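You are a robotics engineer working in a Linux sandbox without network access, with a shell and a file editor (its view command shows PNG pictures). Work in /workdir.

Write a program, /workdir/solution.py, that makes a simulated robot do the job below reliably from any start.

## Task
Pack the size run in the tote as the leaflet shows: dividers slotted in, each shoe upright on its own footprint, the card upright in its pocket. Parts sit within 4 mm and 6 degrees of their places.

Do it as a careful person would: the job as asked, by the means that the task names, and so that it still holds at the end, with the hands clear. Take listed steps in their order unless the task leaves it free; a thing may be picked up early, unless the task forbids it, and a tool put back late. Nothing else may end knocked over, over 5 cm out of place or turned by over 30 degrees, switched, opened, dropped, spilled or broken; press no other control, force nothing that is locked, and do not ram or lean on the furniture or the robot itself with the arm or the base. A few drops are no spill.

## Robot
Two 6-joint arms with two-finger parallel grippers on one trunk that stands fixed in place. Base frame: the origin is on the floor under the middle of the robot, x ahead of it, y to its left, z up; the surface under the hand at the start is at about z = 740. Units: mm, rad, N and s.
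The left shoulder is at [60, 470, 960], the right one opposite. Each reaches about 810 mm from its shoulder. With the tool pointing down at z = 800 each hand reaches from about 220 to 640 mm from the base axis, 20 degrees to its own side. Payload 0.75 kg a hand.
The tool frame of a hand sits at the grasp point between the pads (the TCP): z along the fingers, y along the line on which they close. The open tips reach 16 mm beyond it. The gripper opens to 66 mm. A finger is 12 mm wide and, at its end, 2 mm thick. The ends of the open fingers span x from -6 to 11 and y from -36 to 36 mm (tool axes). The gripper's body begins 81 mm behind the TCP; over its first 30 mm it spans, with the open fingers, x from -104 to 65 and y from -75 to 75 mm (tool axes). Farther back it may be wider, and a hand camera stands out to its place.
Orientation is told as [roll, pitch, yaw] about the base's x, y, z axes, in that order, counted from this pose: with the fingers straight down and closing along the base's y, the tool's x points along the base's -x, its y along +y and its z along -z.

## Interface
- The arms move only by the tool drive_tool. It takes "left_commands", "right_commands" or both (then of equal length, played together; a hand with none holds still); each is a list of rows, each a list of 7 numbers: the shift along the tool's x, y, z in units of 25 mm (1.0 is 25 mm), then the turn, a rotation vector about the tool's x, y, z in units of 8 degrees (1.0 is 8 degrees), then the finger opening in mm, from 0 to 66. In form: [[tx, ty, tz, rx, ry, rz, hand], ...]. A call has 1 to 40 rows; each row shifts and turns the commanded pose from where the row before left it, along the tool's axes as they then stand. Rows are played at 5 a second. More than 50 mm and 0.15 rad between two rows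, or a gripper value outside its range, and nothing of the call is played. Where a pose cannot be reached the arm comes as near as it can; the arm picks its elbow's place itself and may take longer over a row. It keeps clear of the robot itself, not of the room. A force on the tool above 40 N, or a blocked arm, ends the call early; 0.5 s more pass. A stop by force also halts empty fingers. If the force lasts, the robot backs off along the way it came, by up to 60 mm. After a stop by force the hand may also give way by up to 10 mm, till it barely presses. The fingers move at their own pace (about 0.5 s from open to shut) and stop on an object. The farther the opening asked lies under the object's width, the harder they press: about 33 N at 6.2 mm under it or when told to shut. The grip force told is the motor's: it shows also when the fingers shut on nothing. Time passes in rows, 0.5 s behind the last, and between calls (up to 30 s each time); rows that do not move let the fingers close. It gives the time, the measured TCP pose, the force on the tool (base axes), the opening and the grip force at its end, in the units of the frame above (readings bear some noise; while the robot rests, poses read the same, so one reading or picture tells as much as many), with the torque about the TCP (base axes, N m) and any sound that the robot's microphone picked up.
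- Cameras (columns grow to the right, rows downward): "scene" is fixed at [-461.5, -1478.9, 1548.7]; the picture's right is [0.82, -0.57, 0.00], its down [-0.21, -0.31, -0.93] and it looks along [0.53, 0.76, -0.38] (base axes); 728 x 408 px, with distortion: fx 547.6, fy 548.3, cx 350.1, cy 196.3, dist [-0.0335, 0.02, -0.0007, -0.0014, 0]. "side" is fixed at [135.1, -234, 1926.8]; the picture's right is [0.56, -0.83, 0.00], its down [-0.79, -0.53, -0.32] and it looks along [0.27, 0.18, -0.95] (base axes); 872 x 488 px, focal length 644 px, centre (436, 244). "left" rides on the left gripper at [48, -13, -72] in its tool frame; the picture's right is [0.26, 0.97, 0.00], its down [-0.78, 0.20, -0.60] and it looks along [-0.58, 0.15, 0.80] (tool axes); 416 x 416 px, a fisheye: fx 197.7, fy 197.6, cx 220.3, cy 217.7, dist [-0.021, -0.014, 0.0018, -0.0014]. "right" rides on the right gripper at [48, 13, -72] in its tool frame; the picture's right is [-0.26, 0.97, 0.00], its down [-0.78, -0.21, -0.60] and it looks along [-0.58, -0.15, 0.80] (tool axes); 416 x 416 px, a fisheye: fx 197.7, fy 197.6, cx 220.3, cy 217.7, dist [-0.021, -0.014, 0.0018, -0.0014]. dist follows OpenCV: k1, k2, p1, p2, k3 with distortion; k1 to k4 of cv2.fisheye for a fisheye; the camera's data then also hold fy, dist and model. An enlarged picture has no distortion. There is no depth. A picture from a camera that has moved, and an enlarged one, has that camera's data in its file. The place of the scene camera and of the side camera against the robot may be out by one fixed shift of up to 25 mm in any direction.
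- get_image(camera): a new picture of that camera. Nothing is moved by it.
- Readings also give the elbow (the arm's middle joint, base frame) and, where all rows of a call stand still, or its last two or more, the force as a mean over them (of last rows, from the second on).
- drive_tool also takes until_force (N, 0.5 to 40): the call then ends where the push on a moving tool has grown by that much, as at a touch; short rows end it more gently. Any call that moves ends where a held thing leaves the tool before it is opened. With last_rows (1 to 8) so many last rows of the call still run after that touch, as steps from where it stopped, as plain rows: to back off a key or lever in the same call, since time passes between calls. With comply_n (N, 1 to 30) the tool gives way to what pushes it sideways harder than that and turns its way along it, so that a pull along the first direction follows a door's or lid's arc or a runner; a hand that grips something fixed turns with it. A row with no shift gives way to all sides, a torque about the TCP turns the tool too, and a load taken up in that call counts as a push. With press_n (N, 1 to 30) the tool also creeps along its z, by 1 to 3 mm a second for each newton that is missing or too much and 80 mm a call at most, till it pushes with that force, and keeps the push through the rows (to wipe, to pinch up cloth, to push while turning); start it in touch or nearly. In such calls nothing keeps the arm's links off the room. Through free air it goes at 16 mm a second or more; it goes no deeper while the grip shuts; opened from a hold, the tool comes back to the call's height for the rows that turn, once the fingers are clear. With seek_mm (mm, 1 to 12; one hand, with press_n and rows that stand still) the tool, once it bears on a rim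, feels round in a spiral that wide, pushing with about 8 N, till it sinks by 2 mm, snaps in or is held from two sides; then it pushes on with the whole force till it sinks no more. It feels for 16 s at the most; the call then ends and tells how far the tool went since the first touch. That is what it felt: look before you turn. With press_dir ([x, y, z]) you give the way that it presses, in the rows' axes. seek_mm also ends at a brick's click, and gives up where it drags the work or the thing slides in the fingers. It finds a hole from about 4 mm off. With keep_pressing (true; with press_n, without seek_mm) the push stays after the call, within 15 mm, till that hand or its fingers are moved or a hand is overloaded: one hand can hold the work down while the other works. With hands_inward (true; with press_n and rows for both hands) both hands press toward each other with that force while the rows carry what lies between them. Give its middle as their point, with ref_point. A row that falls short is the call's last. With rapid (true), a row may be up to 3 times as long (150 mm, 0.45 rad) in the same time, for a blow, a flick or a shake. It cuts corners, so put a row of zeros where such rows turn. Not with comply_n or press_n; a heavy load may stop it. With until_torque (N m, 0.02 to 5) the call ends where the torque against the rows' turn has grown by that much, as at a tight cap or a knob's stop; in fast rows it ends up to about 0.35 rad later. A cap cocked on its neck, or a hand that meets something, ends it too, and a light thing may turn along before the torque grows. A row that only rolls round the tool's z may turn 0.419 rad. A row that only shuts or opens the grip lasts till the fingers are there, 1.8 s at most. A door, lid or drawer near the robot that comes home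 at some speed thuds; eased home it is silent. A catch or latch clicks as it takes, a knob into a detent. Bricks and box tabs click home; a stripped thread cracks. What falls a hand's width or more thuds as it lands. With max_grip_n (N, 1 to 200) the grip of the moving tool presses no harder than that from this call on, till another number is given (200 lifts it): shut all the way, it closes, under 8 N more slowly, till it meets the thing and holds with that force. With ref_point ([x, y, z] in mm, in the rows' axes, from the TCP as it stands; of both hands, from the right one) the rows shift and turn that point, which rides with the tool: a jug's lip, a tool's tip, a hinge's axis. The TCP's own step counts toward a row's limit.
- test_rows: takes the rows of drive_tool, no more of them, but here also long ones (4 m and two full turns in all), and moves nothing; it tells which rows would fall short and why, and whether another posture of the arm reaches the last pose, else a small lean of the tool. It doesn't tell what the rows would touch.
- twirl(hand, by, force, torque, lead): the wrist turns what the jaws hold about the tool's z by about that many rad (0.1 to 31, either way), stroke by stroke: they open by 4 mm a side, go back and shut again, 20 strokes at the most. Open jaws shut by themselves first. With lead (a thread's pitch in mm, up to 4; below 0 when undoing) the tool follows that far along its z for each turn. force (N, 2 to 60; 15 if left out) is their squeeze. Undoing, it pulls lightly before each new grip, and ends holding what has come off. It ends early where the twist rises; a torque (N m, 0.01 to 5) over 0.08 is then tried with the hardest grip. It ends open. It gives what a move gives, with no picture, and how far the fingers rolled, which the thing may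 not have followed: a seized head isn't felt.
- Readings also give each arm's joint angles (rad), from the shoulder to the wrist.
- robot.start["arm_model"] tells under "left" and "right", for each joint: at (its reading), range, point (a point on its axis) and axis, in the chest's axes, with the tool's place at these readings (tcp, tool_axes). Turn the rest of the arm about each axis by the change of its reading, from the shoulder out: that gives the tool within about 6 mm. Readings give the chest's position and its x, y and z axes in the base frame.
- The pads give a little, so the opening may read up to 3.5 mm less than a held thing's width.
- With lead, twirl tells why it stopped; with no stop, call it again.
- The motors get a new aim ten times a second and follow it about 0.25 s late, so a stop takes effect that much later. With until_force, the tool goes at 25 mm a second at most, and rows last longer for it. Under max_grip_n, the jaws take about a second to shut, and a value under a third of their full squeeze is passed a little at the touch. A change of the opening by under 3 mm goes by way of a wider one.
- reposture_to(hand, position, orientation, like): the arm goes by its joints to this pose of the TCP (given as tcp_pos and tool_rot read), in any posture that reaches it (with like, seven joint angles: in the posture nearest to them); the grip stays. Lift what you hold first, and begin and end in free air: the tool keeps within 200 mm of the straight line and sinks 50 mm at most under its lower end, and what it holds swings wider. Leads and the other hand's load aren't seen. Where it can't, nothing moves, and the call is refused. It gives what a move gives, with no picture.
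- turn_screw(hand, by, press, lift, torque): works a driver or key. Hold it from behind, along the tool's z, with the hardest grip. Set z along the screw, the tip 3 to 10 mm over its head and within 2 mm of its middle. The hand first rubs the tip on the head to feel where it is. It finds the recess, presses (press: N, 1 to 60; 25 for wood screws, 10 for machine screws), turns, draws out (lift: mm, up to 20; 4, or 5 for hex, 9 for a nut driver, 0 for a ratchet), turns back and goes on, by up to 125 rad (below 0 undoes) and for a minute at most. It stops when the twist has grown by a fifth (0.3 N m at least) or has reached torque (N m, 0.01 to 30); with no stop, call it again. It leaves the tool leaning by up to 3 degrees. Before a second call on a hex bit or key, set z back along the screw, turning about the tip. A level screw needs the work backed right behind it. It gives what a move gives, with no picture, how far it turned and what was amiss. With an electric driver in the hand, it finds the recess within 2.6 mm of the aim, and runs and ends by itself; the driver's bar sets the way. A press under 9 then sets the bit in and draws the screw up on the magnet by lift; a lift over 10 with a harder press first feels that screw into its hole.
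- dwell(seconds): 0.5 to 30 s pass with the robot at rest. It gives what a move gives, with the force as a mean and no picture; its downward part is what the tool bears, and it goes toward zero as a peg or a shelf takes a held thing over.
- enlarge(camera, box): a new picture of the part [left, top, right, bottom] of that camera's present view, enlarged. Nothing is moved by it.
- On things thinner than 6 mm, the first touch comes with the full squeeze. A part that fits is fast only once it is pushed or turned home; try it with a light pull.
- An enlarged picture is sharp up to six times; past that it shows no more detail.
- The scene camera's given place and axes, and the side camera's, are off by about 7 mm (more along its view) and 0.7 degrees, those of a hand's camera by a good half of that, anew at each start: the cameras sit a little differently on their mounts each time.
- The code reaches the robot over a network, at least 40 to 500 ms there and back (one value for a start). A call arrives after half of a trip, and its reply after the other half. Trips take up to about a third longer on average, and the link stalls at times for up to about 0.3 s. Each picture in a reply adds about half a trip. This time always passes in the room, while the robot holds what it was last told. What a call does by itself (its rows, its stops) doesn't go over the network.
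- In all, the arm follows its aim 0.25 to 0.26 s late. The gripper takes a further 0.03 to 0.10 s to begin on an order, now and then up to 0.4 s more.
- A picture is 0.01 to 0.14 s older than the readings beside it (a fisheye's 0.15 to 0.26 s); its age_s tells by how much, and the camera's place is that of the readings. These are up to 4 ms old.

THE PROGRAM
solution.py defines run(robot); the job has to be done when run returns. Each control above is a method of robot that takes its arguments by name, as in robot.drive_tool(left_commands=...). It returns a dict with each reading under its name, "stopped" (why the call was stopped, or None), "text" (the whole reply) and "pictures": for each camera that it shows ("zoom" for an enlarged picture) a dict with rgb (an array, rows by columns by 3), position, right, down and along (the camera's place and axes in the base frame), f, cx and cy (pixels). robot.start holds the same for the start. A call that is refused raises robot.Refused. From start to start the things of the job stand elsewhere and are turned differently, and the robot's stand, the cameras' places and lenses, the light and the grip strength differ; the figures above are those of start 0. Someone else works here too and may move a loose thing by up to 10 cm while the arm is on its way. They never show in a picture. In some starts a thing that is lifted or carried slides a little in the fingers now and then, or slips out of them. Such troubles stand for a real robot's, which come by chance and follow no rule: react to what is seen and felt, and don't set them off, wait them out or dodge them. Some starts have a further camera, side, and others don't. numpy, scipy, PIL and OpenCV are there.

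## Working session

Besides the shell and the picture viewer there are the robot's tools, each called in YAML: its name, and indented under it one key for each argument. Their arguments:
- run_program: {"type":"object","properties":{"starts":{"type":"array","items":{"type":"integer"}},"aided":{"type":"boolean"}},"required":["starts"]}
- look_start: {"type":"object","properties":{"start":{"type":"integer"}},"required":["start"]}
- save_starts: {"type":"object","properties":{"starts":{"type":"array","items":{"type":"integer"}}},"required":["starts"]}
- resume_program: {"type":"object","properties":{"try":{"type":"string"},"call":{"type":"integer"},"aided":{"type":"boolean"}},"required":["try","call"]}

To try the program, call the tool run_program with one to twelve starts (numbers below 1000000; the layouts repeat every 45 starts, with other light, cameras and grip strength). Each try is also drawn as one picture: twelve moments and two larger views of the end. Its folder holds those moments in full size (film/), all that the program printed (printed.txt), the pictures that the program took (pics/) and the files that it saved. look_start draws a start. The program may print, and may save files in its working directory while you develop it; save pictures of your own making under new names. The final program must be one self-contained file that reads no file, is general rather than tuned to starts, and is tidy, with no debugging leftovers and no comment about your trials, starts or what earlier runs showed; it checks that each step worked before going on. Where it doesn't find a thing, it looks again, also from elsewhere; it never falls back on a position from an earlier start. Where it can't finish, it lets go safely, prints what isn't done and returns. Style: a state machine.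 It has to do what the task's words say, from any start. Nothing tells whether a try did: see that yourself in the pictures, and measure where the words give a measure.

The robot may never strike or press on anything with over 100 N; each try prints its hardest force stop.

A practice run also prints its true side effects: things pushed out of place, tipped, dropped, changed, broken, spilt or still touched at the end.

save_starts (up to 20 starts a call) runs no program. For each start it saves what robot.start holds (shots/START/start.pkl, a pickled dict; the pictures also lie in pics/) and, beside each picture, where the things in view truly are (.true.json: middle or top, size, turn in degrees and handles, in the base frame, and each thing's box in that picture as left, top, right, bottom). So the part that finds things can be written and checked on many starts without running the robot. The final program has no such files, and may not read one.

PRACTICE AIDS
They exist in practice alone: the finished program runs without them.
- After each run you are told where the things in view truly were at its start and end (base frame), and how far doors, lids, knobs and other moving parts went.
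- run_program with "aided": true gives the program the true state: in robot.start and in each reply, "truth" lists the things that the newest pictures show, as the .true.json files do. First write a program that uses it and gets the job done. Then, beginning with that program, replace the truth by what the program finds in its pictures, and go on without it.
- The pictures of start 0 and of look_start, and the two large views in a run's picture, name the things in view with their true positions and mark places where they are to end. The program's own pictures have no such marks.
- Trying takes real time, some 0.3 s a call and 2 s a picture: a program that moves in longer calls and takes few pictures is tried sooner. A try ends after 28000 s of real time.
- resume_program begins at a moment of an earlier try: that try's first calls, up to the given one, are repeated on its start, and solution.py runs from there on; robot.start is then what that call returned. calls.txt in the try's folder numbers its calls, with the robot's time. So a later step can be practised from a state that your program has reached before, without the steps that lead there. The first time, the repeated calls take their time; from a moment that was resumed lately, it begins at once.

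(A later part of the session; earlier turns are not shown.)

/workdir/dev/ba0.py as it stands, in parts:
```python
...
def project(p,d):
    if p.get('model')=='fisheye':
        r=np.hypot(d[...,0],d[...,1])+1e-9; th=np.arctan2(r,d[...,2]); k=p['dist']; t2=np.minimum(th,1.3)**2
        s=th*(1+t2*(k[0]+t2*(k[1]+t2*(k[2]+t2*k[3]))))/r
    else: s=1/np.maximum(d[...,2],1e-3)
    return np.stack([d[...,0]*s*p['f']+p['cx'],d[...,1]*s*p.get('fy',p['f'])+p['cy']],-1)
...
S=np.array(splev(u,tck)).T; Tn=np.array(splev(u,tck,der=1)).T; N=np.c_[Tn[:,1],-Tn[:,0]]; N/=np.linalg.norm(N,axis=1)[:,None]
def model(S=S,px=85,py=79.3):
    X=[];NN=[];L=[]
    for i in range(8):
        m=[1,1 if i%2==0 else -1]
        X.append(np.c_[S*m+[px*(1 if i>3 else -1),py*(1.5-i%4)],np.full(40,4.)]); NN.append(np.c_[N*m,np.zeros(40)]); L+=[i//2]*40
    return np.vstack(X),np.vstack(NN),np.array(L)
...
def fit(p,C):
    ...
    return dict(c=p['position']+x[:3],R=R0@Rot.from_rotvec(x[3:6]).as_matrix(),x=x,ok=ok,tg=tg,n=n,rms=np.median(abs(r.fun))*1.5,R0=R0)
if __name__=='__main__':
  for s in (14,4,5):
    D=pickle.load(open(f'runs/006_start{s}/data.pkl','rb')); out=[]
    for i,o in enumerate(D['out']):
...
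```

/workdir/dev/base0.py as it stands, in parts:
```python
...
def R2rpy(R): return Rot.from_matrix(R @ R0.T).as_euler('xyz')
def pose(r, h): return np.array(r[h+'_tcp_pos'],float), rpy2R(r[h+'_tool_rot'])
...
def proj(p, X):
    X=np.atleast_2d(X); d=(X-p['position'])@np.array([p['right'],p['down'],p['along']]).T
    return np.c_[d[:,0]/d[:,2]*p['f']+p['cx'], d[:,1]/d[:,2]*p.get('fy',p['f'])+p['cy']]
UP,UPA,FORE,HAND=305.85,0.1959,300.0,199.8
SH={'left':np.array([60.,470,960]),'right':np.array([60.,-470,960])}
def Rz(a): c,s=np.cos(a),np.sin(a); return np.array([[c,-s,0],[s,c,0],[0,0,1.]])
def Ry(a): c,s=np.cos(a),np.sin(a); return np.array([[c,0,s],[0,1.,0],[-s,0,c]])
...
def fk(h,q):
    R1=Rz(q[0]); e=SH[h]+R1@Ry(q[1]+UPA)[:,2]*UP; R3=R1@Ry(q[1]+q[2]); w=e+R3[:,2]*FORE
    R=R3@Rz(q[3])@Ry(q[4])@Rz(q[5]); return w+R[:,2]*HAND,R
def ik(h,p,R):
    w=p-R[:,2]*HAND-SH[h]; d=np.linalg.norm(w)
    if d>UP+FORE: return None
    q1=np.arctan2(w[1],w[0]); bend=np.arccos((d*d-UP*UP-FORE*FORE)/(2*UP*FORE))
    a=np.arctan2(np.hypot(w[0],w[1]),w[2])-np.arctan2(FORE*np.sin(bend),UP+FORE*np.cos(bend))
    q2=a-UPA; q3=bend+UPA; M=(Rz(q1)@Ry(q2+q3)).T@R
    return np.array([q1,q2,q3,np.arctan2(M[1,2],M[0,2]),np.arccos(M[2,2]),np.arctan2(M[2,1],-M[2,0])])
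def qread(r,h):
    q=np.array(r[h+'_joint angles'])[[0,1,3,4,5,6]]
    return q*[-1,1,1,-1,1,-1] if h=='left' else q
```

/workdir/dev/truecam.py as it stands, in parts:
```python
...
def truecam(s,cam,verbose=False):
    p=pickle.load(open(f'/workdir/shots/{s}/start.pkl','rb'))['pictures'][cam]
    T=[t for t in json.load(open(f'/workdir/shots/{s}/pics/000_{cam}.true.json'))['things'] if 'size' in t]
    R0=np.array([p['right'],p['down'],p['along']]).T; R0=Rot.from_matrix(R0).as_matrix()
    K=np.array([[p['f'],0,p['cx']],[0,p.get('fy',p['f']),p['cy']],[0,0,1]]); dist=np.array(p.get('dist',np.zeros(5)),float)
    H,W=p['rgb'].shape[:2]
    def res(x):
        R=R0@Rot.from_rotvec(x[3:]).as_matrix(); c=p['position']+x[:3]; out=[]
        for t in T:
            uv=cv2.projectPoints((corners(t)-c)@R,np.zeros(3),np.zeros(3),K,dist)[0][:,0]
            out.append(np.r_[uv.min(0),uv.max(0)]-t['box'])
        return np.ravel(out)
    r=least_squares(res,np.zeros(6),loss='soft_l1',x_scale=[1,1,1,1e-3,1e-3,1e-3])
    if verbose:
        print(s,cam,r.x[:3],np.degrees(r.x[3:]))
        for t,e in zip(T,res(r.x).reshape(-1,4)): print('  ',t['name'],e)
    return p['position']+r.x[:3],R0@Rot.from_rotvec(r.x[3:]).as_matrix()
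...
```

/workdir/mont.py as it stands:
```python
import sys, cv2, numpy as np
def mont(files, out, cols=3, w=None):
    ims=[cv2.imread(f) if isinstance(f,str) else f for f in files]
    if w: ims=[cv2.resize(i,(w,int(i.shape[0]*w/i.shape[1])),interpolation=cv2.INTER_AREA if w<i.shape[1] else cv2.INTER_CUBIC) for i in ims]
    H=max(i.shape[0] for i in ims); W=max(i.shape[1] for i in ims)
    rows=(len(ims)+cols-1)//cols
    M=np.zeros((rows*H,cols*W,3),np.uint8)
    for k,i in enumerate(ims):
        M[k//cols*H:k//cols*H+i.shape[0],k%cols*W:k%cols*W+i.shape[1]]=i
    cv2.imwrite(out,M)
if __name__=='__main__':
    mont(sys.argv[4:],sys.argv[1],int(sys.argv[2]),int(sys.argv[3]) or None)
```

```bash
cd /workdir; cat > dev/ba1.py <<'E'
import sys; sys.path.insert(0,'dev')
from ba0 import *
DD={s:pickle.load(open(f'tmp/fit{s}.pkl','rb')) for s in (14,4,5)}
def mod(g):
    X,NN,L=model(S+N*g[:40,None],85+g[40],79.3); return X,L
def res(o,C,x,g):
    f=o['fit'];p=o['pic'];X,L=mod(g)
    uv=project(p,(X[f['ok']]+C-p['position']-x[:3])@(f['R0']@Rot.from_rotvec(x[3:6]).as_matrix()))
    return ((uv-f['tg'])*f['n']).sum(1)+g[41:45][L[f['ok']]]
g=np.zeros(45)
for it in range(3):
    H=np.eye(45)*1e-2;b=np.zeros(45);st=[];rr=[]
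    for s,D in DD.items():
        for o in D['out']:
            x=o['fit']['x'];r=res(o,D['C'],x,g);w=1/np.sqrt(1+(r/.3)**2)
            A=np.array([(res(o,D['C'],x+e,g)-r)/e.sum() for e in np.diag([.01]*3+[1e-5]*3)]).T*w[:,None]
            B=np.array([(res(o,D['C'],x,g+e)-r)/.01 for e in np.eye(45)*.01]).T*w[:,None]
            Ap=np.linalg.pinv(A);Bp=B-A@(Ap@B);H+=Bp.T@Bp;b+=Bp.T@(r*w);st.append((o,Ap@(r*w),Ap@B));rr.append(r)
    dg=-np.linalg.solve(H,b);g+=dg
    for o,a,B in st:o['fit']['x']=o['fit']['x']-a-B@dg
    print(np.median(abs(np.concatenate(rr)))*1.5)
print(g); np.save('tmp/S.npy',S+N*g[:40,None])
for s,D in DD.items():
    for o in D['out']:
        f=o['fit'];f['c']=o['pic']['position']+f['x'][:3];f['R']=f['R0']@Rot.from_rotvec(f['x'][3:]).as_matrix()
    pickle.dump(D,open(f'tmp/fitb{s}.pkl','wb'))
E
python3 dev/ba1.py
cat > dev/armfit.py <<'E'
import sys; sys.path.insert(0,'dev')
from ba0 import *
def grav(h,q):
    R1=Rz(q[0]); u=(R1@Ry(q[1]+UPA))[:,2]; R3=R1@Ry(q[1]+q[2]); f=R3[:,2]; R4=R3@Rz(q[3]); R=R4@Ry(q[4])@Rz(q[5]); t=R[:,2]; g=[0,0,-1]
    hand=t-0.2*R[:,0]
    return np.array([0,np.cross(u+.55*f+.12*hand,g)@R1[:,1],np.cross(f+.22*hand,g)@R1[:,1],np.cross(hand,g)@f,np.cross(hand,g)@R4[:,1],np.cross(-R[:,0],g)@t])
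for s in (14,4,5):
  D=pickle.load(open(f'tmp/fitb{s}.pkl','rb'))
  for h in ('right','left'):
    O=[o for o in D['out'] if o['cam']==h and o['tag']=='rand']
    Q=np.array([ik(h,*pose(o['r'],h)) for o in O]); Qc=np.array([ik(h,*o['cmd']) for o in O]); Qr=np.array([qread(o['r'],h) for o in O])
    G=np.array([grav(h,q) for q in Q])
    mp=np.mean([pose(o['r'],h)[1].T@(o['pic']['position']-pose(o['r'],h)[0]) for o in O],0); mR=Rot.from_matrix([pose(o['r'],h)[1].T@o['fit']['R0'] for o in O]).mean().as_matrix()
    print(s,h,'mount',mp,'ik-read',np.degrees(np.std(Q-Qr,0)),'read-cmd',np.degrees(np.mean(Qr-Qc,0)),np.degrees(np.std(Qr-Qc,0)))
    DQ=np.sign(np.diff(Q,axis=0,prepend=Q[:1]))
    def res(x):
        out=[]
        for o,q,g,dq in zip(O,Q,G,DQ):
            p,R=fk(h,q+np.radians(x[:6]+x[12:18]*g+x[18:24]*np.tanh(g/.05)+x[27:33]*dq))
            out.append(np.r_[p+R@(mp+x[6:9])+x[24:27]-o['fit']['c']-x[33]*.01*(o['fit']['c']-D['C']),np.degrees(Rot.from_matrix(R@mR@Rot.from_rotvec(np.radians(x[9:12])).as_matrix()@o['fit']['R'].T).as_rotvec())*4])
        return np.ravel(out)
    for name,idx in [('off',np.r_[0:12]),('+comp',np.r_[0:18]),('+lash',np.r_[0:24]),('+base',np.r_[0:27,33]),('+dir',np.r_[0:34])]:
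        def f(y):
            x=np.zeros(34);x[idx]=y;return np.r_[res(x),y*.1]
        r=least_squares(f,np.zeros(len(idx)),max_nfev=8);e=r.fun[:-len(idx)].reshape(-1,6).std(0)/[1,1,1,4,4,4]
        x=np.zeros(34);x[idx]=r.x
        print('  ',name,e, x[:12] if name=='off' else '')
    print('   off',x[:6],'mount',x[6:12],'\n   comp',x[12:18],'lash',x[18:24],'\n   base',x[24:27],'dir',x[27:33],'scale',x[33])
E
python3 dev/armfit.py
```

```text
0.38732719842233077
0.10873290034684227
0.0941122257834258
[ 0.97  0.86  1.15  0.49  0.48  0.38  0.22  0.06  0.02  0.32  0.56  0.86  0.98  0.77  0.78  0.66  0.2  -0.48 -0.43  0.04 -0.14 -0.01 -0.15  0.32  0.73  0.93  1.27  1.33  1.45  1.24  0.91  0.69  0.49
  0.21  0.02  0.15  0.13  0.08  1.03  0.89 -0.3   0.03 -0.04  0.01 -0.11]
14 right mount [ 47.55  13.25 -72.36] ik-read [0.04 0.06 0.12 0.05 0.1  0.07] read-cmd [-0.01  1.03  0.39  0.07  0.03 -0.13] [0.15 0.65 0.43 0.27 0.31 0.21]
   off [0.87 0.56 0.96 0.17 0.12 0.1 ] [-0.92 -0.61  0.49  2.74 -0.13 -0.88  1.47 -3.17 -0.87  0.64 -1.42  1.55]
   +comp [0.89 0.53 0.8  0.15 0.15 0.09] 
   +lash [0.9  0.52 0.79 0.14 0.15 0.09] 
   +base [0.39 0.36 0.83 0.13 0.09 0.09] 
   +dir [0.4  0.35 0.8  0.12 0.09 0.09] 
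   off [-0.59 -0.21 -0.3   2.76  0.11 -0.6 ] mount [ 1.36 -2.84 -0.7   0.59 -1.39  1.55] 
   comp [-0.    0.01  0.73 -0.1  -0.27 -0.04] lash [ 0.   -0.21 -0.3   0.08  0.06  0.01] 
   base [ 2.04 -2.83 -1.23] dir [ 0.    0.02 -0.02 -0.02 -0.01 -0.02] scale -0.3204703129898128
14 left mount [ 48.13 -12.14 -73.01] ik-read [0.03 0.06 0.11 0.06 0.08 0.09] read-cmd [-0.01  1.08  0.43 -0.04  0.09  0.01] [0.14 0.79 0.5  0.3  0.28 0.28]
   off [0.51 0.73 0.92 0.11 0.07 0.08] [-0.45 -0.05 -0.27  0.87  0.22 -0.87  0.22 -0.44  3.77  0.02  0.05 -0.64]
   +comp [0.54 0.7  0.88 0.11 0.08 0.08] 
   +lash [0.54 0.69 0.88 0.1  0.08 0.08] 
   +base [0.6  0.36 0.71 0.11 0.07 0.07] 
   +dir [0.58 0.37 0.63 0.1  0.06 0.08] 
   off [-0.34  0.08 -0.96  0.78  0.33 -0.87] mount [-0.46 -0.48  5.03 -0.02 -0.03 -0.49] 
   comp [ 0.   -0.11  1.4  -0.11 -0.18 -0.13] lash [ 0.    0.08 -0.96  0.02  0.04  0.05] 
   base [-0.67  0.01 -1.07] dir [-0.01  0.03  0.07 -0.01 -0.03  0.01] scale -0.701644559700515
4 right mount [ 49.02  13.17 -72.63] ik-read [0.03 0.05 0.08 0.07 0.07 0.06] read-cmd [-0.04  1.16  0.38  0.11  0.02 -0.1 ] [0.13 0.71 0.42 0.28 0.26 0.25]
   off [0.36 0.47 0.6  0.08 0.06 0.06] [ 0.58  0.15 -0.34 -1.39  0.3  -0.03 -0.6   0.33 -2.45 -0.09  0.33 -0.31]
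   +comp [0.37 0.46 0.58 0.08 0.06 0.05] 
   +lash [0.37 0.46 0.58 0.08 0.06 0.05] 
   +base [0.33 0.33 0.52 0.08 0.06 0.06] 
   +dir [0.33 0.32 0.51 0.08 0.06 0.06] 
   off [ 0.57 -0.04 -0.26 -1.39  0.38 -0.06] mount [-1.1   0.16 -1.62 -0.11  0.34 -0.3 ] 
   comp [-0.    0.05  0.29 -0.03 -0.06  0.13] lash [-0.   -0.04 -0.26  0.04  0.03 -0.01] 
   base [ 0.46  0.85 -1.33] dir [ 0.01 -0.    0.01 -0.01  0.01  0.02] scale -0.43153284087693655
4 left mount [ 48.78 -13.06 -72.94] ik-read [0.04 0.05 0.09 0.05 0.07 0.06] read-cmd [ 0.05  1.14  0.48 -0.04  0.07  0.07] [0.11 0.72 0.47 0.32 0.32 0.34]
   off [0.65 0.61 1.02 0.13 0.13 0.07] [-0.4   0.27  0.07  0.92 -0.45 -1.05 -9.98  1.07  7.2  -0.36 -0.18  0.26]
   +comp [0.61 0.59 0.86 0.12 0.14 0.07] 
   +lash [0.6  0.59 0.85 0.12 0.14 0.07] 
   +base [0.49 0.45 0.74 0.1  0.12 0.07] 
   +dir [0.52 0.42 0.72 0.1  0.12 0.07] 
   off [-0.22  0.25  0.5   0.94 -0.48 -1.03] mount [-10.74   1.13   9.11  -0.26  -0.26   0.37] 
   comp [ 0.   -0.02 -1.08 -0.2  -0.09  0.28] lash [ 0.    0.25  0.5  -0.   -0.02 -0.05] 
   base [-2.   -0.24  0.56] dir [-0.02 -0.01 -0.    0.01 -0.01  0.02] scale -0.7555765896796753
5 right mount [ 48.91  12.23 -72.69] ik-read [0.04 0.05 0.08 0.06 0.08 0.07] read-cmd [-0.04  1.17  0.44  0.07 -0.04 -0.1 ] [0.14 0.69 0.48 0.26 0.28 0.21]
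   off [0.97 2.   0.72 0.23 0.3  0.13] [-1.9   0.82 -1.21  2.72  3.82 -0.59 -1.79 -0.24 -3.33 -0.45  0.49 -0.59]
   +comp [1.   1.91 0.61 0.31 0.2  0.1 ] 
   +lash [1.   1.9  0.61 0.31 0.2  0.1 ] 
   +base [0.35 0.34 0.28 0.09 0.06 0.07] 
   +dir [0.36 0.33 0.28 0.09 0.06 0.07] 
   off [-0.86  0.15 -0.08  2.82  3.66  0.08] mount [-0.85  0.43 -3.46 -0.55  0.35 -0.32] 
   comp [-0.    0.04 -0.23 -0.22 -0.12  0.02] lash [-0.    0.15 -0.08  0.01 -0.03  0.03] 
   base [10.22 -3.14 -0.46] dir [-0.01 -0.01  0.   -0.   -0.01  0.01] scale -0.2653003760882186
5 left mount [ 48.2 -13.5 -72.7] ik-read [0.04 0.05 0.12 0.07 0.08 0.07] read-cmd [ 0.01  1.19  0.47 -0.04  0.09  0.08] [0.13 0.73 0.5  0.25 0.25 0.24]
   off [0.49 0.63 0.61 0.09 0.09 0.06] [-0.29 -0.    0.12  0.61 -0.25  2.02 -1.01  1.19 -3.22  0.15 -0.52  1.19]
   +comp [0.49 0.63 0.58 0.1  0.09 0.06] 
   +lash [0.49 0.63 0.57 0.1  0.09 0.06] 
   +base [0.47 0.36 0.4  0.09 0.08 0.06] 
   +dir [0.46 0.36 0.39 0.09 0.08 0.06] 
   off [-0.15  0.14 -0.04  0.59 -0.27  2.03] mount [-1.8   1.25 -1.55  0.17 -0.6   1.3 ] 
   comp [-0.   -0.12  0.02 -0.09  0.03  0.13] lash [-0.    0.14 -0.04  0.    0.01 -0.03] 
   base [-1.37 -0.09 -0.01] dir [-0.01 -0.   -0.   -0.   -0.01  0.02] scale -0.6850079576592818
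```

```bash
cd /workdir
cat > dev/rect.py <<'E'
import sys; sys.path.insert(0,'dev')
import ba0
from ba0 import *
from mont import mont
S2=np.load('tmp/S.npy')*79/79.3
_m=ba0.model; ba0.model=lambda:_m(S2,84.5,79)
def cams():
    out={}
    for s in (14,4,5):
        D=pickle.load(open(f'runs/006_start{s}/data.pkl','rb'))
        for cam in ('scene','side'):
            O=[o for o in D['out'] if o['cam']==cam]
            if (s,cam)==(5,'scene'): continue
            f=fit(O[0]['pic'],D['C']); print(s,cam,f['x'][:3],np.degrees(f['x'][3:]),f['ok'].sum(),f['rms'],f['c']-D['C'])
            for i,o in enumerate(O): out[s,cam,i]=(o['pic'],f['c']-D['C'],f['R'])
    return out
def rect(v,o,a,b,ra,rb,k=8,grid=5):
    p,c,R=v; A,B=np.meshgrid(np.arange(ra[0],ra[1],1/k),np.arange(rb[1],rb[0],-1/k))
    uv=project(p,(np.array(o)+A[...,None]*a+B[...,None]*b-c)@R).astype(np.float32)
    im=cv2.remap(p['rgb'][:,:,::-1],uv[...,0],uv[...,1],cv2.INTER_CUBIC); im=(255*(im/255.)**.6).astype(np.uint8)
    for x in range(-400,400,grid):
        if ra[0]<x<ra[1]:
            if x%(2*grid)==0: cv2.putText(im,str(x),(int((x-ra[0])*k)-10,12),0,.4,(0,255,255))
            for y in range(-400,400,grid):
                if rb[0]<y<rb[1]: cv2.circle(im,(int((x-ra[0])*k),int((rb[1]-y)*k)),1,(0,0,255),-1)
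        if rb[0]<x<rb[1] and x%(2*grid)==0: cv2.putText(im,str(x),(0,int((rb[1]-x)*k)+4),0,.4,(0,255,255))
    return im
ex,ey,ez=np.eye(3)
if __name__=='__main__':
    V=cams(); pickle.dump(V,open('tmp/V.pkl','wb')); print(S2.min(0),S2.max(0))
E
PYTHONPATH=. python3 dev/rect.py
```

```text
Traceback (most recent call last):
  File "/workdir/dev/rect.py", line 2, in <module>
    import ba0
  File "/workdir/dev/ba0.py", line 2, in <module>
    import pickle,cv2,numpy as np,sys
ModuleNotFoundError: No module named 'cv2'
```

```bash
cd /workdir; cp mont.py dev/; python3 dev/rect.py
```

```text
14 scene [  7.22   1.87 -12.95] [ 0.23 -0.25 -0.56] 197 0.09647911934774041 [-288.18  931.27  541.95]
14 side [  7.81  10.05 -11.72] [ 0.05 -0.31 -0.04] 319 0.10768200907683789 [  75.11   25.55 1204.78]
4 scene [-12.78  -2.77  -8.7 ] [ 0.45 -0.29  0.04] 309 0.07737027710006744 [-377.98   -3.07 1197.4 ]
4 side [-6.12  2.67 -7.21] [ 0.21 -0.01 -0.08] 320 0.10585993592685865 [ 237.28  -96.43 1198.09]
5 side [ -4.8  -13.7  -10.57] [ 0.08 -0.25  0.11] 303 0.08465671799783547 [-384.6  -226.   1154.53]
[-66.22 -28.2 ] [65.1  28.88]
```

```bash
cd /workdir; python3 - <<'E'
import sys; sys.path.insert(0,'dev')
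from rect import *
V=pickle.load(open('tmp/V.pkl','rb'))
ims=[rect(V[14,'scene',4],[0,-155.5,0],ex,ez,(-25,25),(-3,80)),
rect(V[5,'side',2],[166.5,0,0],ey,ez,(-25,25),(-3,80)),
rect(V[14,'side',1],[0,0,62],ex,ey,(-195,-145),(-5,90),k=7),
rect(V[14,'side',1],[0,0,71],ex,ey,(-195,-145),(-5,90),k=7)]
mont(ims,'tmp/a.png',4)
ims=[rect(V[5,'side',1],[-182.5,0,0],ey,ez,(-50,50),(-3,80),k=7),rect(V[4,'scene',1],[-182.5,0,0],ey,ez,(-50,50),(-3,80),k=7),V[14,'scene',1][0]['rgb'][:,200:560,::-1]]
mont(ims,'tmp/b.png',3)
E
```

```text
(no output)
```

View /workdir/tmp/a.png

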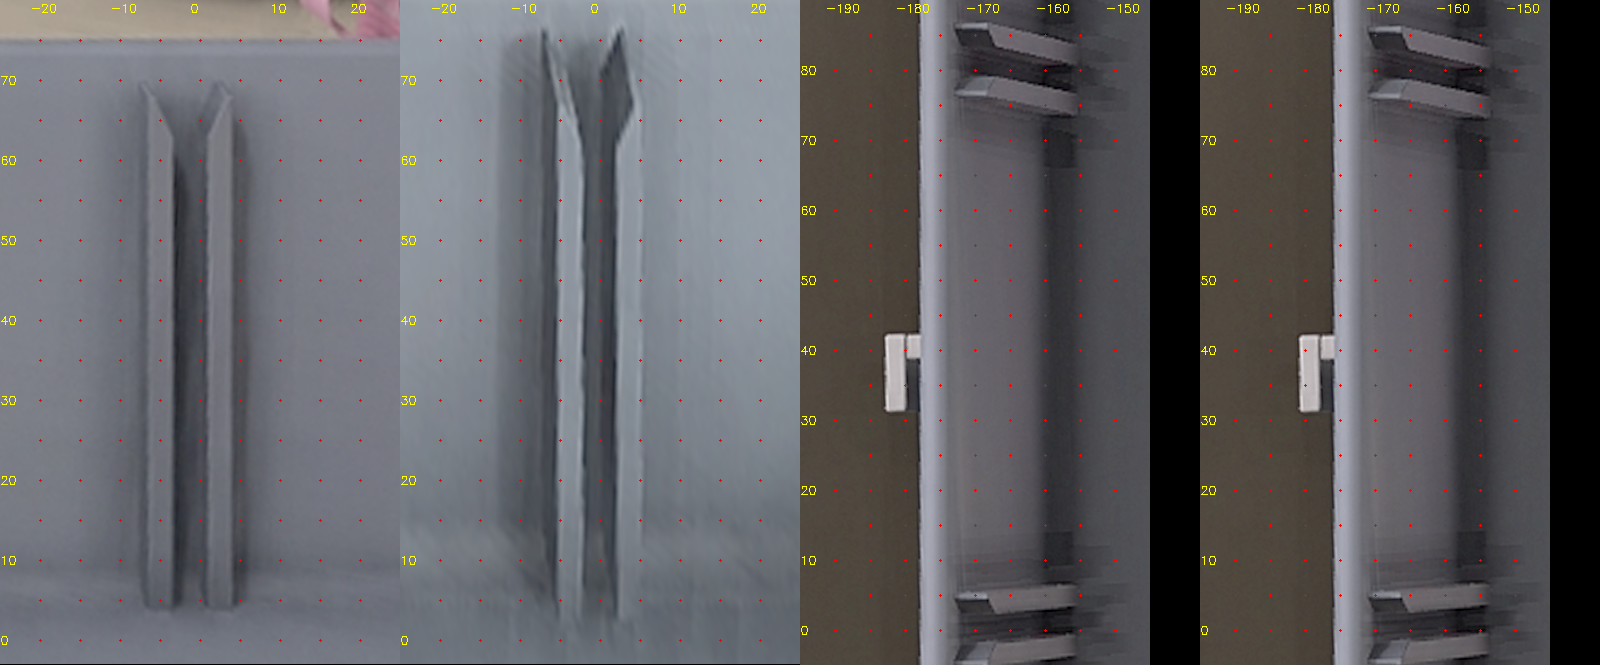

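View /workdir/tmp/b.png

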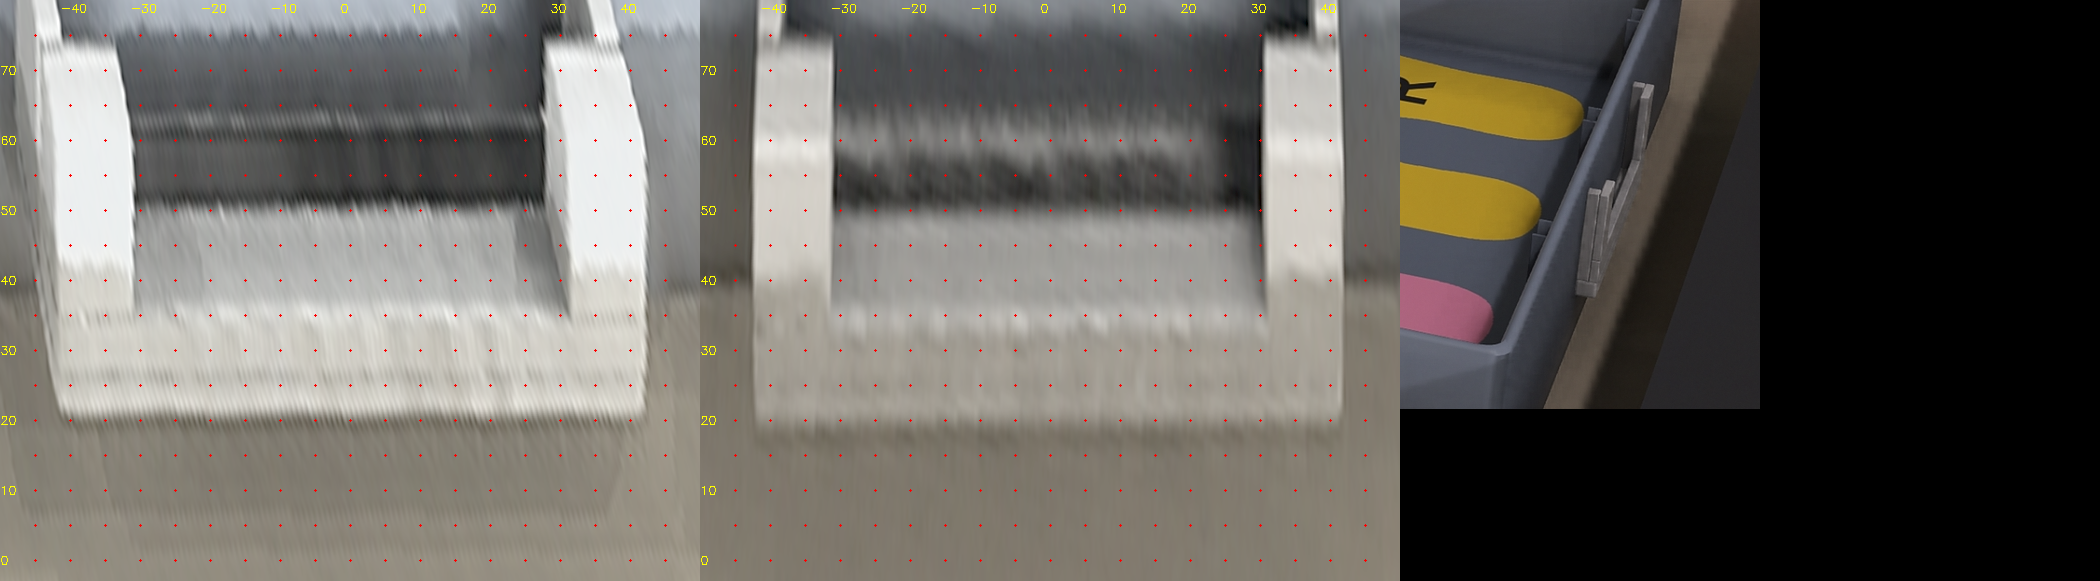

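```bash
cd /workdir
python3 - <<'E'
import sys; sys.path.insert(0,'dev')
from rect import *
ims=[]
for s in range(0,20):
  d=pickle.load(open(f'shots/{s}/start.pkl','rb'))
  for h in ('left','right'):
    rgb=cv2.GaussianBlur(d['pictures'][h]['rgb'].astype(np.float32),(0,0),.7); l=np.log(rgb+6); m=rgb.max(2)>45
    u=(l[...,0]-l[...,1])[m]; v=(l[...,2]-l[...,1])[m]
    Hh=np.histogram2d(-v,u,bins=[200,240],range=[[-.6,1.9],[-1.3,1.7]])[0]
    im=np.repeat(np.clip(np.log1p(Hh)*45,0,255).astype(np.uint8)[...,None],3,2)
    for a,b in PRO: cv2.circle(im,(int((a+1.3)*80),int((.6-b)*80)),1,(0,0,255),-1)
    im[130:200,0:70]=cv2.resize(d['pictures'][h]['rgb'][...,::-1],(70,70),interpolation=cv2.INTER_AREA); im[0]=80; im[:,0]=80
    ims.append(im)
mont(ims[:35],'tmp/a.png',7)
E
```

```text
(no output)
```

View /workdir/tmp/a.png

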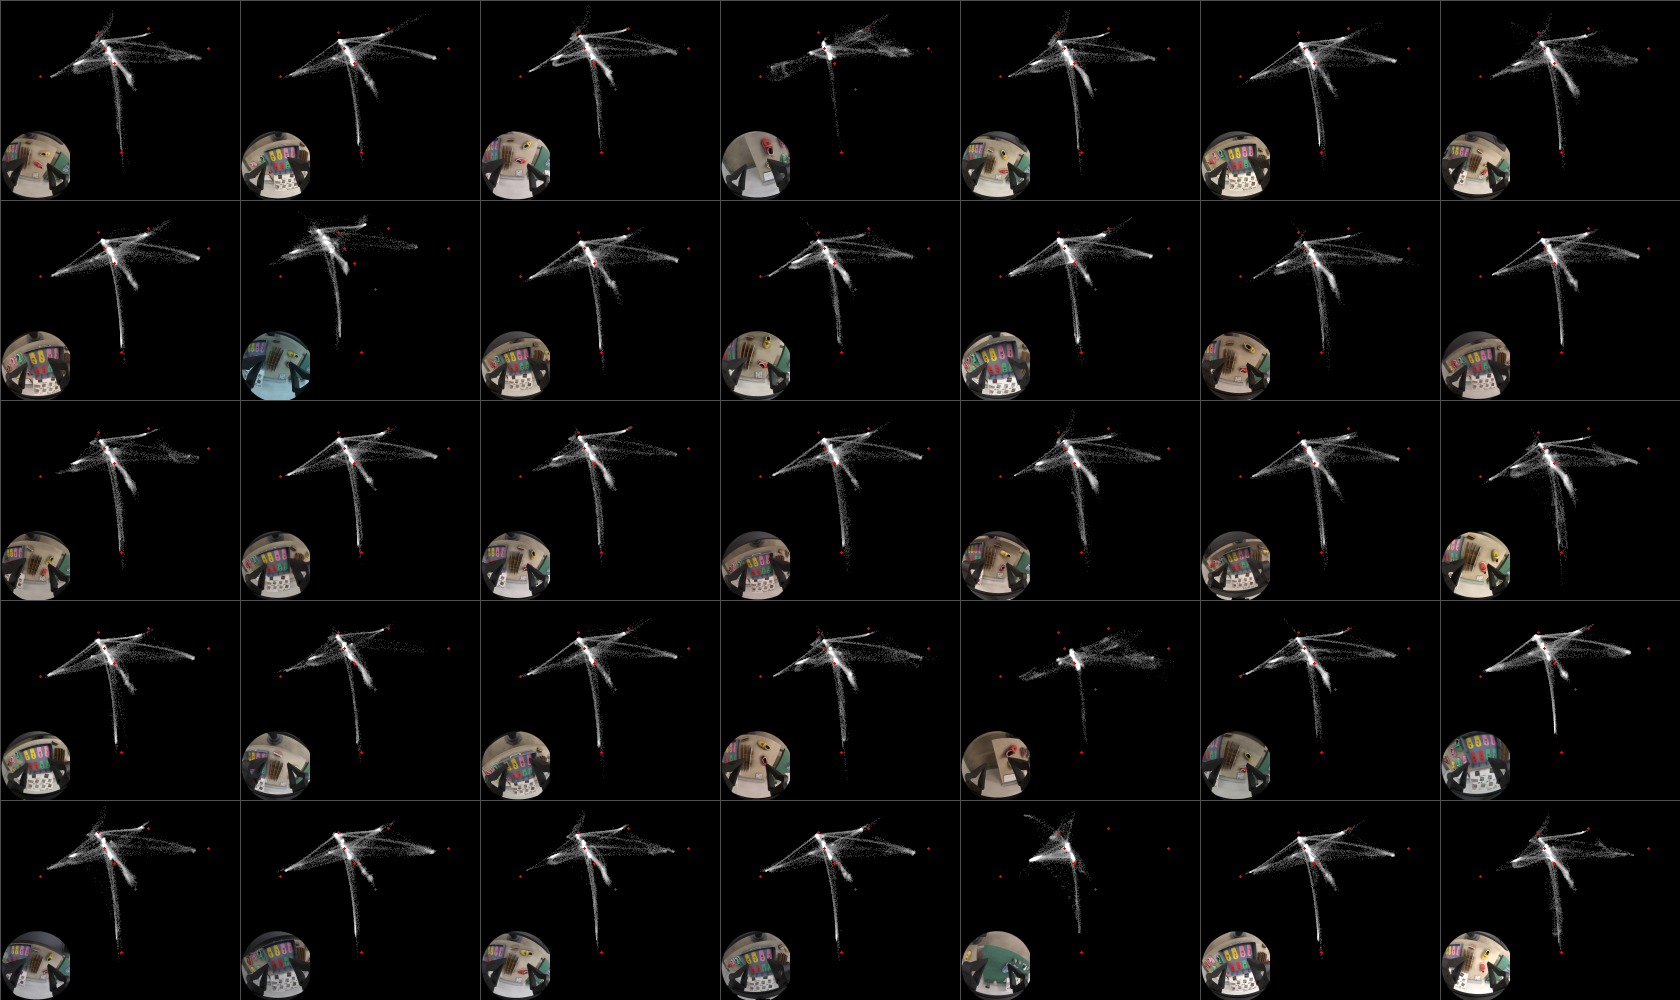

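```bash
cd /workdir; cat dev/base0.py > solution.py; cat >> solution.py <<'E'
def run(robot):
    out=[]; h='left'
    robot.reposture_to(hand='right',position=[150,-800,1150],orientation=[0,0,-1.3])
    p=robot.start['pictures']['side']
    P=np.array([470,-110,1050.]); z=P-SH[h]; z[2]=0; z/=np.linalg.norm(z)
    for k,x in enumerate([np.array([0,0,-1.]),np.cross(z,[0,0,1.]),np.array([0,0,1.])+.15*np.cross(z,[0,0,1.])]):
        x=x/np.linalg.norm(x); R=np.array([x,np.cross(z,x),z]).T
        robot.reposture_to(hand=h,position=list(P),orientation=list(R2rpy(R)))
        for g in (66,0):
            r=robot.drive_tool(left_commands=[[0,0,0,0,0,0,g]]*5)
            for back,s in ((40,45),(130,125)):
                u,v=proj(p,P-back*z)[0]
                out.append(dict(k=k,g=g,s=s,r=r,pic=robot.enlarge(camera='side',box=[int(u-s),int(v-s),int(u+s),int(v+s)])['pictures']['zoom']))
    pickle.dump(out,open('data.pkl','wb'))
E
```

```text
(no output)
```

run_program:
  starts: [14]
  aided: true

```text
start 14: the program ran to its end; ended at 29 s after 22 calls; force stops 0; side effects: none; picture: runs/007_start14/film.png
truly, at the start (base frame, mm): brown divider middle [489.0, 112.0, 776.0], turned 0.0 degrees; brown divider middle [490.0, 148.0, 776.0], turned 0.0 degrees; brown divider middle [490.0, 184.0, 776.0], turned 0.0 degrees; white divider middle [490.0, 220.0, 776.0], turned 0.0 degrees; pink shoe middle [259.0, -436.0, 771.0], turned -90.0 degrees; pink shoe middle [491.0, -335.0, 771.0], turned -105.0 degrees; yellow shoe middle [303.0, 314.0, 773.0], turned 72.0 degrees; yellow shoe middle [459.0, -602.0, 773.0], turned 113.0 degrees; green shoe middle [296.0, -326.0, 775.0], turned -95.0 degrees; green shoe middle [497.0, -472.0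, 775.0], turned 95.0 degrees; red shoe middle [274.0, -576.0, 778.0], turned -109.0 degrees; red shoe middle [536.0, 386.0, 777.0], turned 42.0 degrees; size run card middle [272.0, 123.0, 776.0], turned -91.0 degrees; grooved tote middle [391.0, -100.0, 776.0], turned -90.0 degrees; shoe strap middle [304.0, -327.0, 793.0], turned to -0.0 degrees (shut 0.0, open 110.0); card stand middle [271.0, 123.0, 751.0], turned -91.0 degrees
truly, at the end (base frame, mm): brown divider middle [489.0, 112.0, 776.0], turned 0.0 degrees; brown divider middle [490.0, 148.0, 776.0], turned 0.0 degrees; brown divider middle [490.0, 184.0, 776.0], turned 0.0 degrees; white divider middle [490.0, 220.0, 776.0], turned 0.0 degrees; pink shoe middle [259.0, -436.0, 771.0], turned -90.0 degrees; pink shoe middle [491.0, -335.0, 771.0], turned -105.0 degrees; yellow shoe middle [303.0, 314.0, 773.0], turned 72.0 degrees; yellow shoe middle [459.0, -602.0, 773.0], turned 113.0 degrees; green shoe middle [296.0, -326.0, 775.0], turned -95.0 degrees; green shoe middle [497.0, -472.0, 775.0], turned 95.0 degrees; red shoe middle [274.0, -576.0, 778.0], turned -109.0 degrees; red shoe middle [536.0, 386.0, 777.0], turned 42.0 degrees; size run card middle [272.0, 123.0, 776.0], turned -91.0 degrees; grooved tote middle [391.0, -100.0, 776.0], turned -90.0 degrees; shoe strap middle [498.0, -337.0, 786.0], turned to -0.0 degrees (shut 0.0, open 110.0); leaflet middle [755.0, -154.0, 873.0], turned -90.0 degrees
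truly, parts that move: shoe strap turns from 0 (shut) to 110 (open) degrees: -0 at the start, -0 to -0 on the way, -0 at the end
```

```bash
cd /workdir; cat > dev/grip.py <<'E'
import sys; sys.path.insert(0,'dev')
from rect import *
V=pickle.load(open('tmp/V.pkl','rb')); _,c,Rc=V[14,'side',0]; C=np.array([394.5,-100,740])
O=pickle.load(open('runs/007_start14/data.pkl','rb')); ims=[];im2=[]
for o in O:
    q=ik('left',*pose(o['r'],'left')); qr=qread(o['r'],'left')
    if qr[4]<0: q=q*[1,1,1,1,-1,1]+[0,0,0,np.pi,0,np.pi]
    p,R=fk('left',q+np.radians([-0.45,-0.05,-0.27,0.87,0.22,-0.87])); v=(o['pic'],(c+C-p)@R,R.T@Rc); print(o['k'],v[1])
    b=ex if o['k']==1 else ey
    if o['s']==45 and (o['k'],o['g']) in ((0,66),(1,0),(0,0)): ims.append(rect(v,[0,0,0],b,ez,(-75,75) if o['g'] else (-45,45),(-90,25),k=5))
    if o['s']==125 and (o['k'],o['g']) in ((0,66),(1,0)): im2.append(rect(v,[0,0,0],b,ez,(-130,110),(-250,25),k=2.5,grid=10))
cv2.imwrite('tmp/a.png',np.hstack(ims)); cv2.imwrite('tmp/b.png',np.hstack(im2))
E
python3 dev/grip.py | uniq -w 3
```

```text
0 [-906.15   20.74  -55.83]
1 [ -24.95 -905.45  -52.55]
2 [ 892.07 -158.67  -51.23]
```

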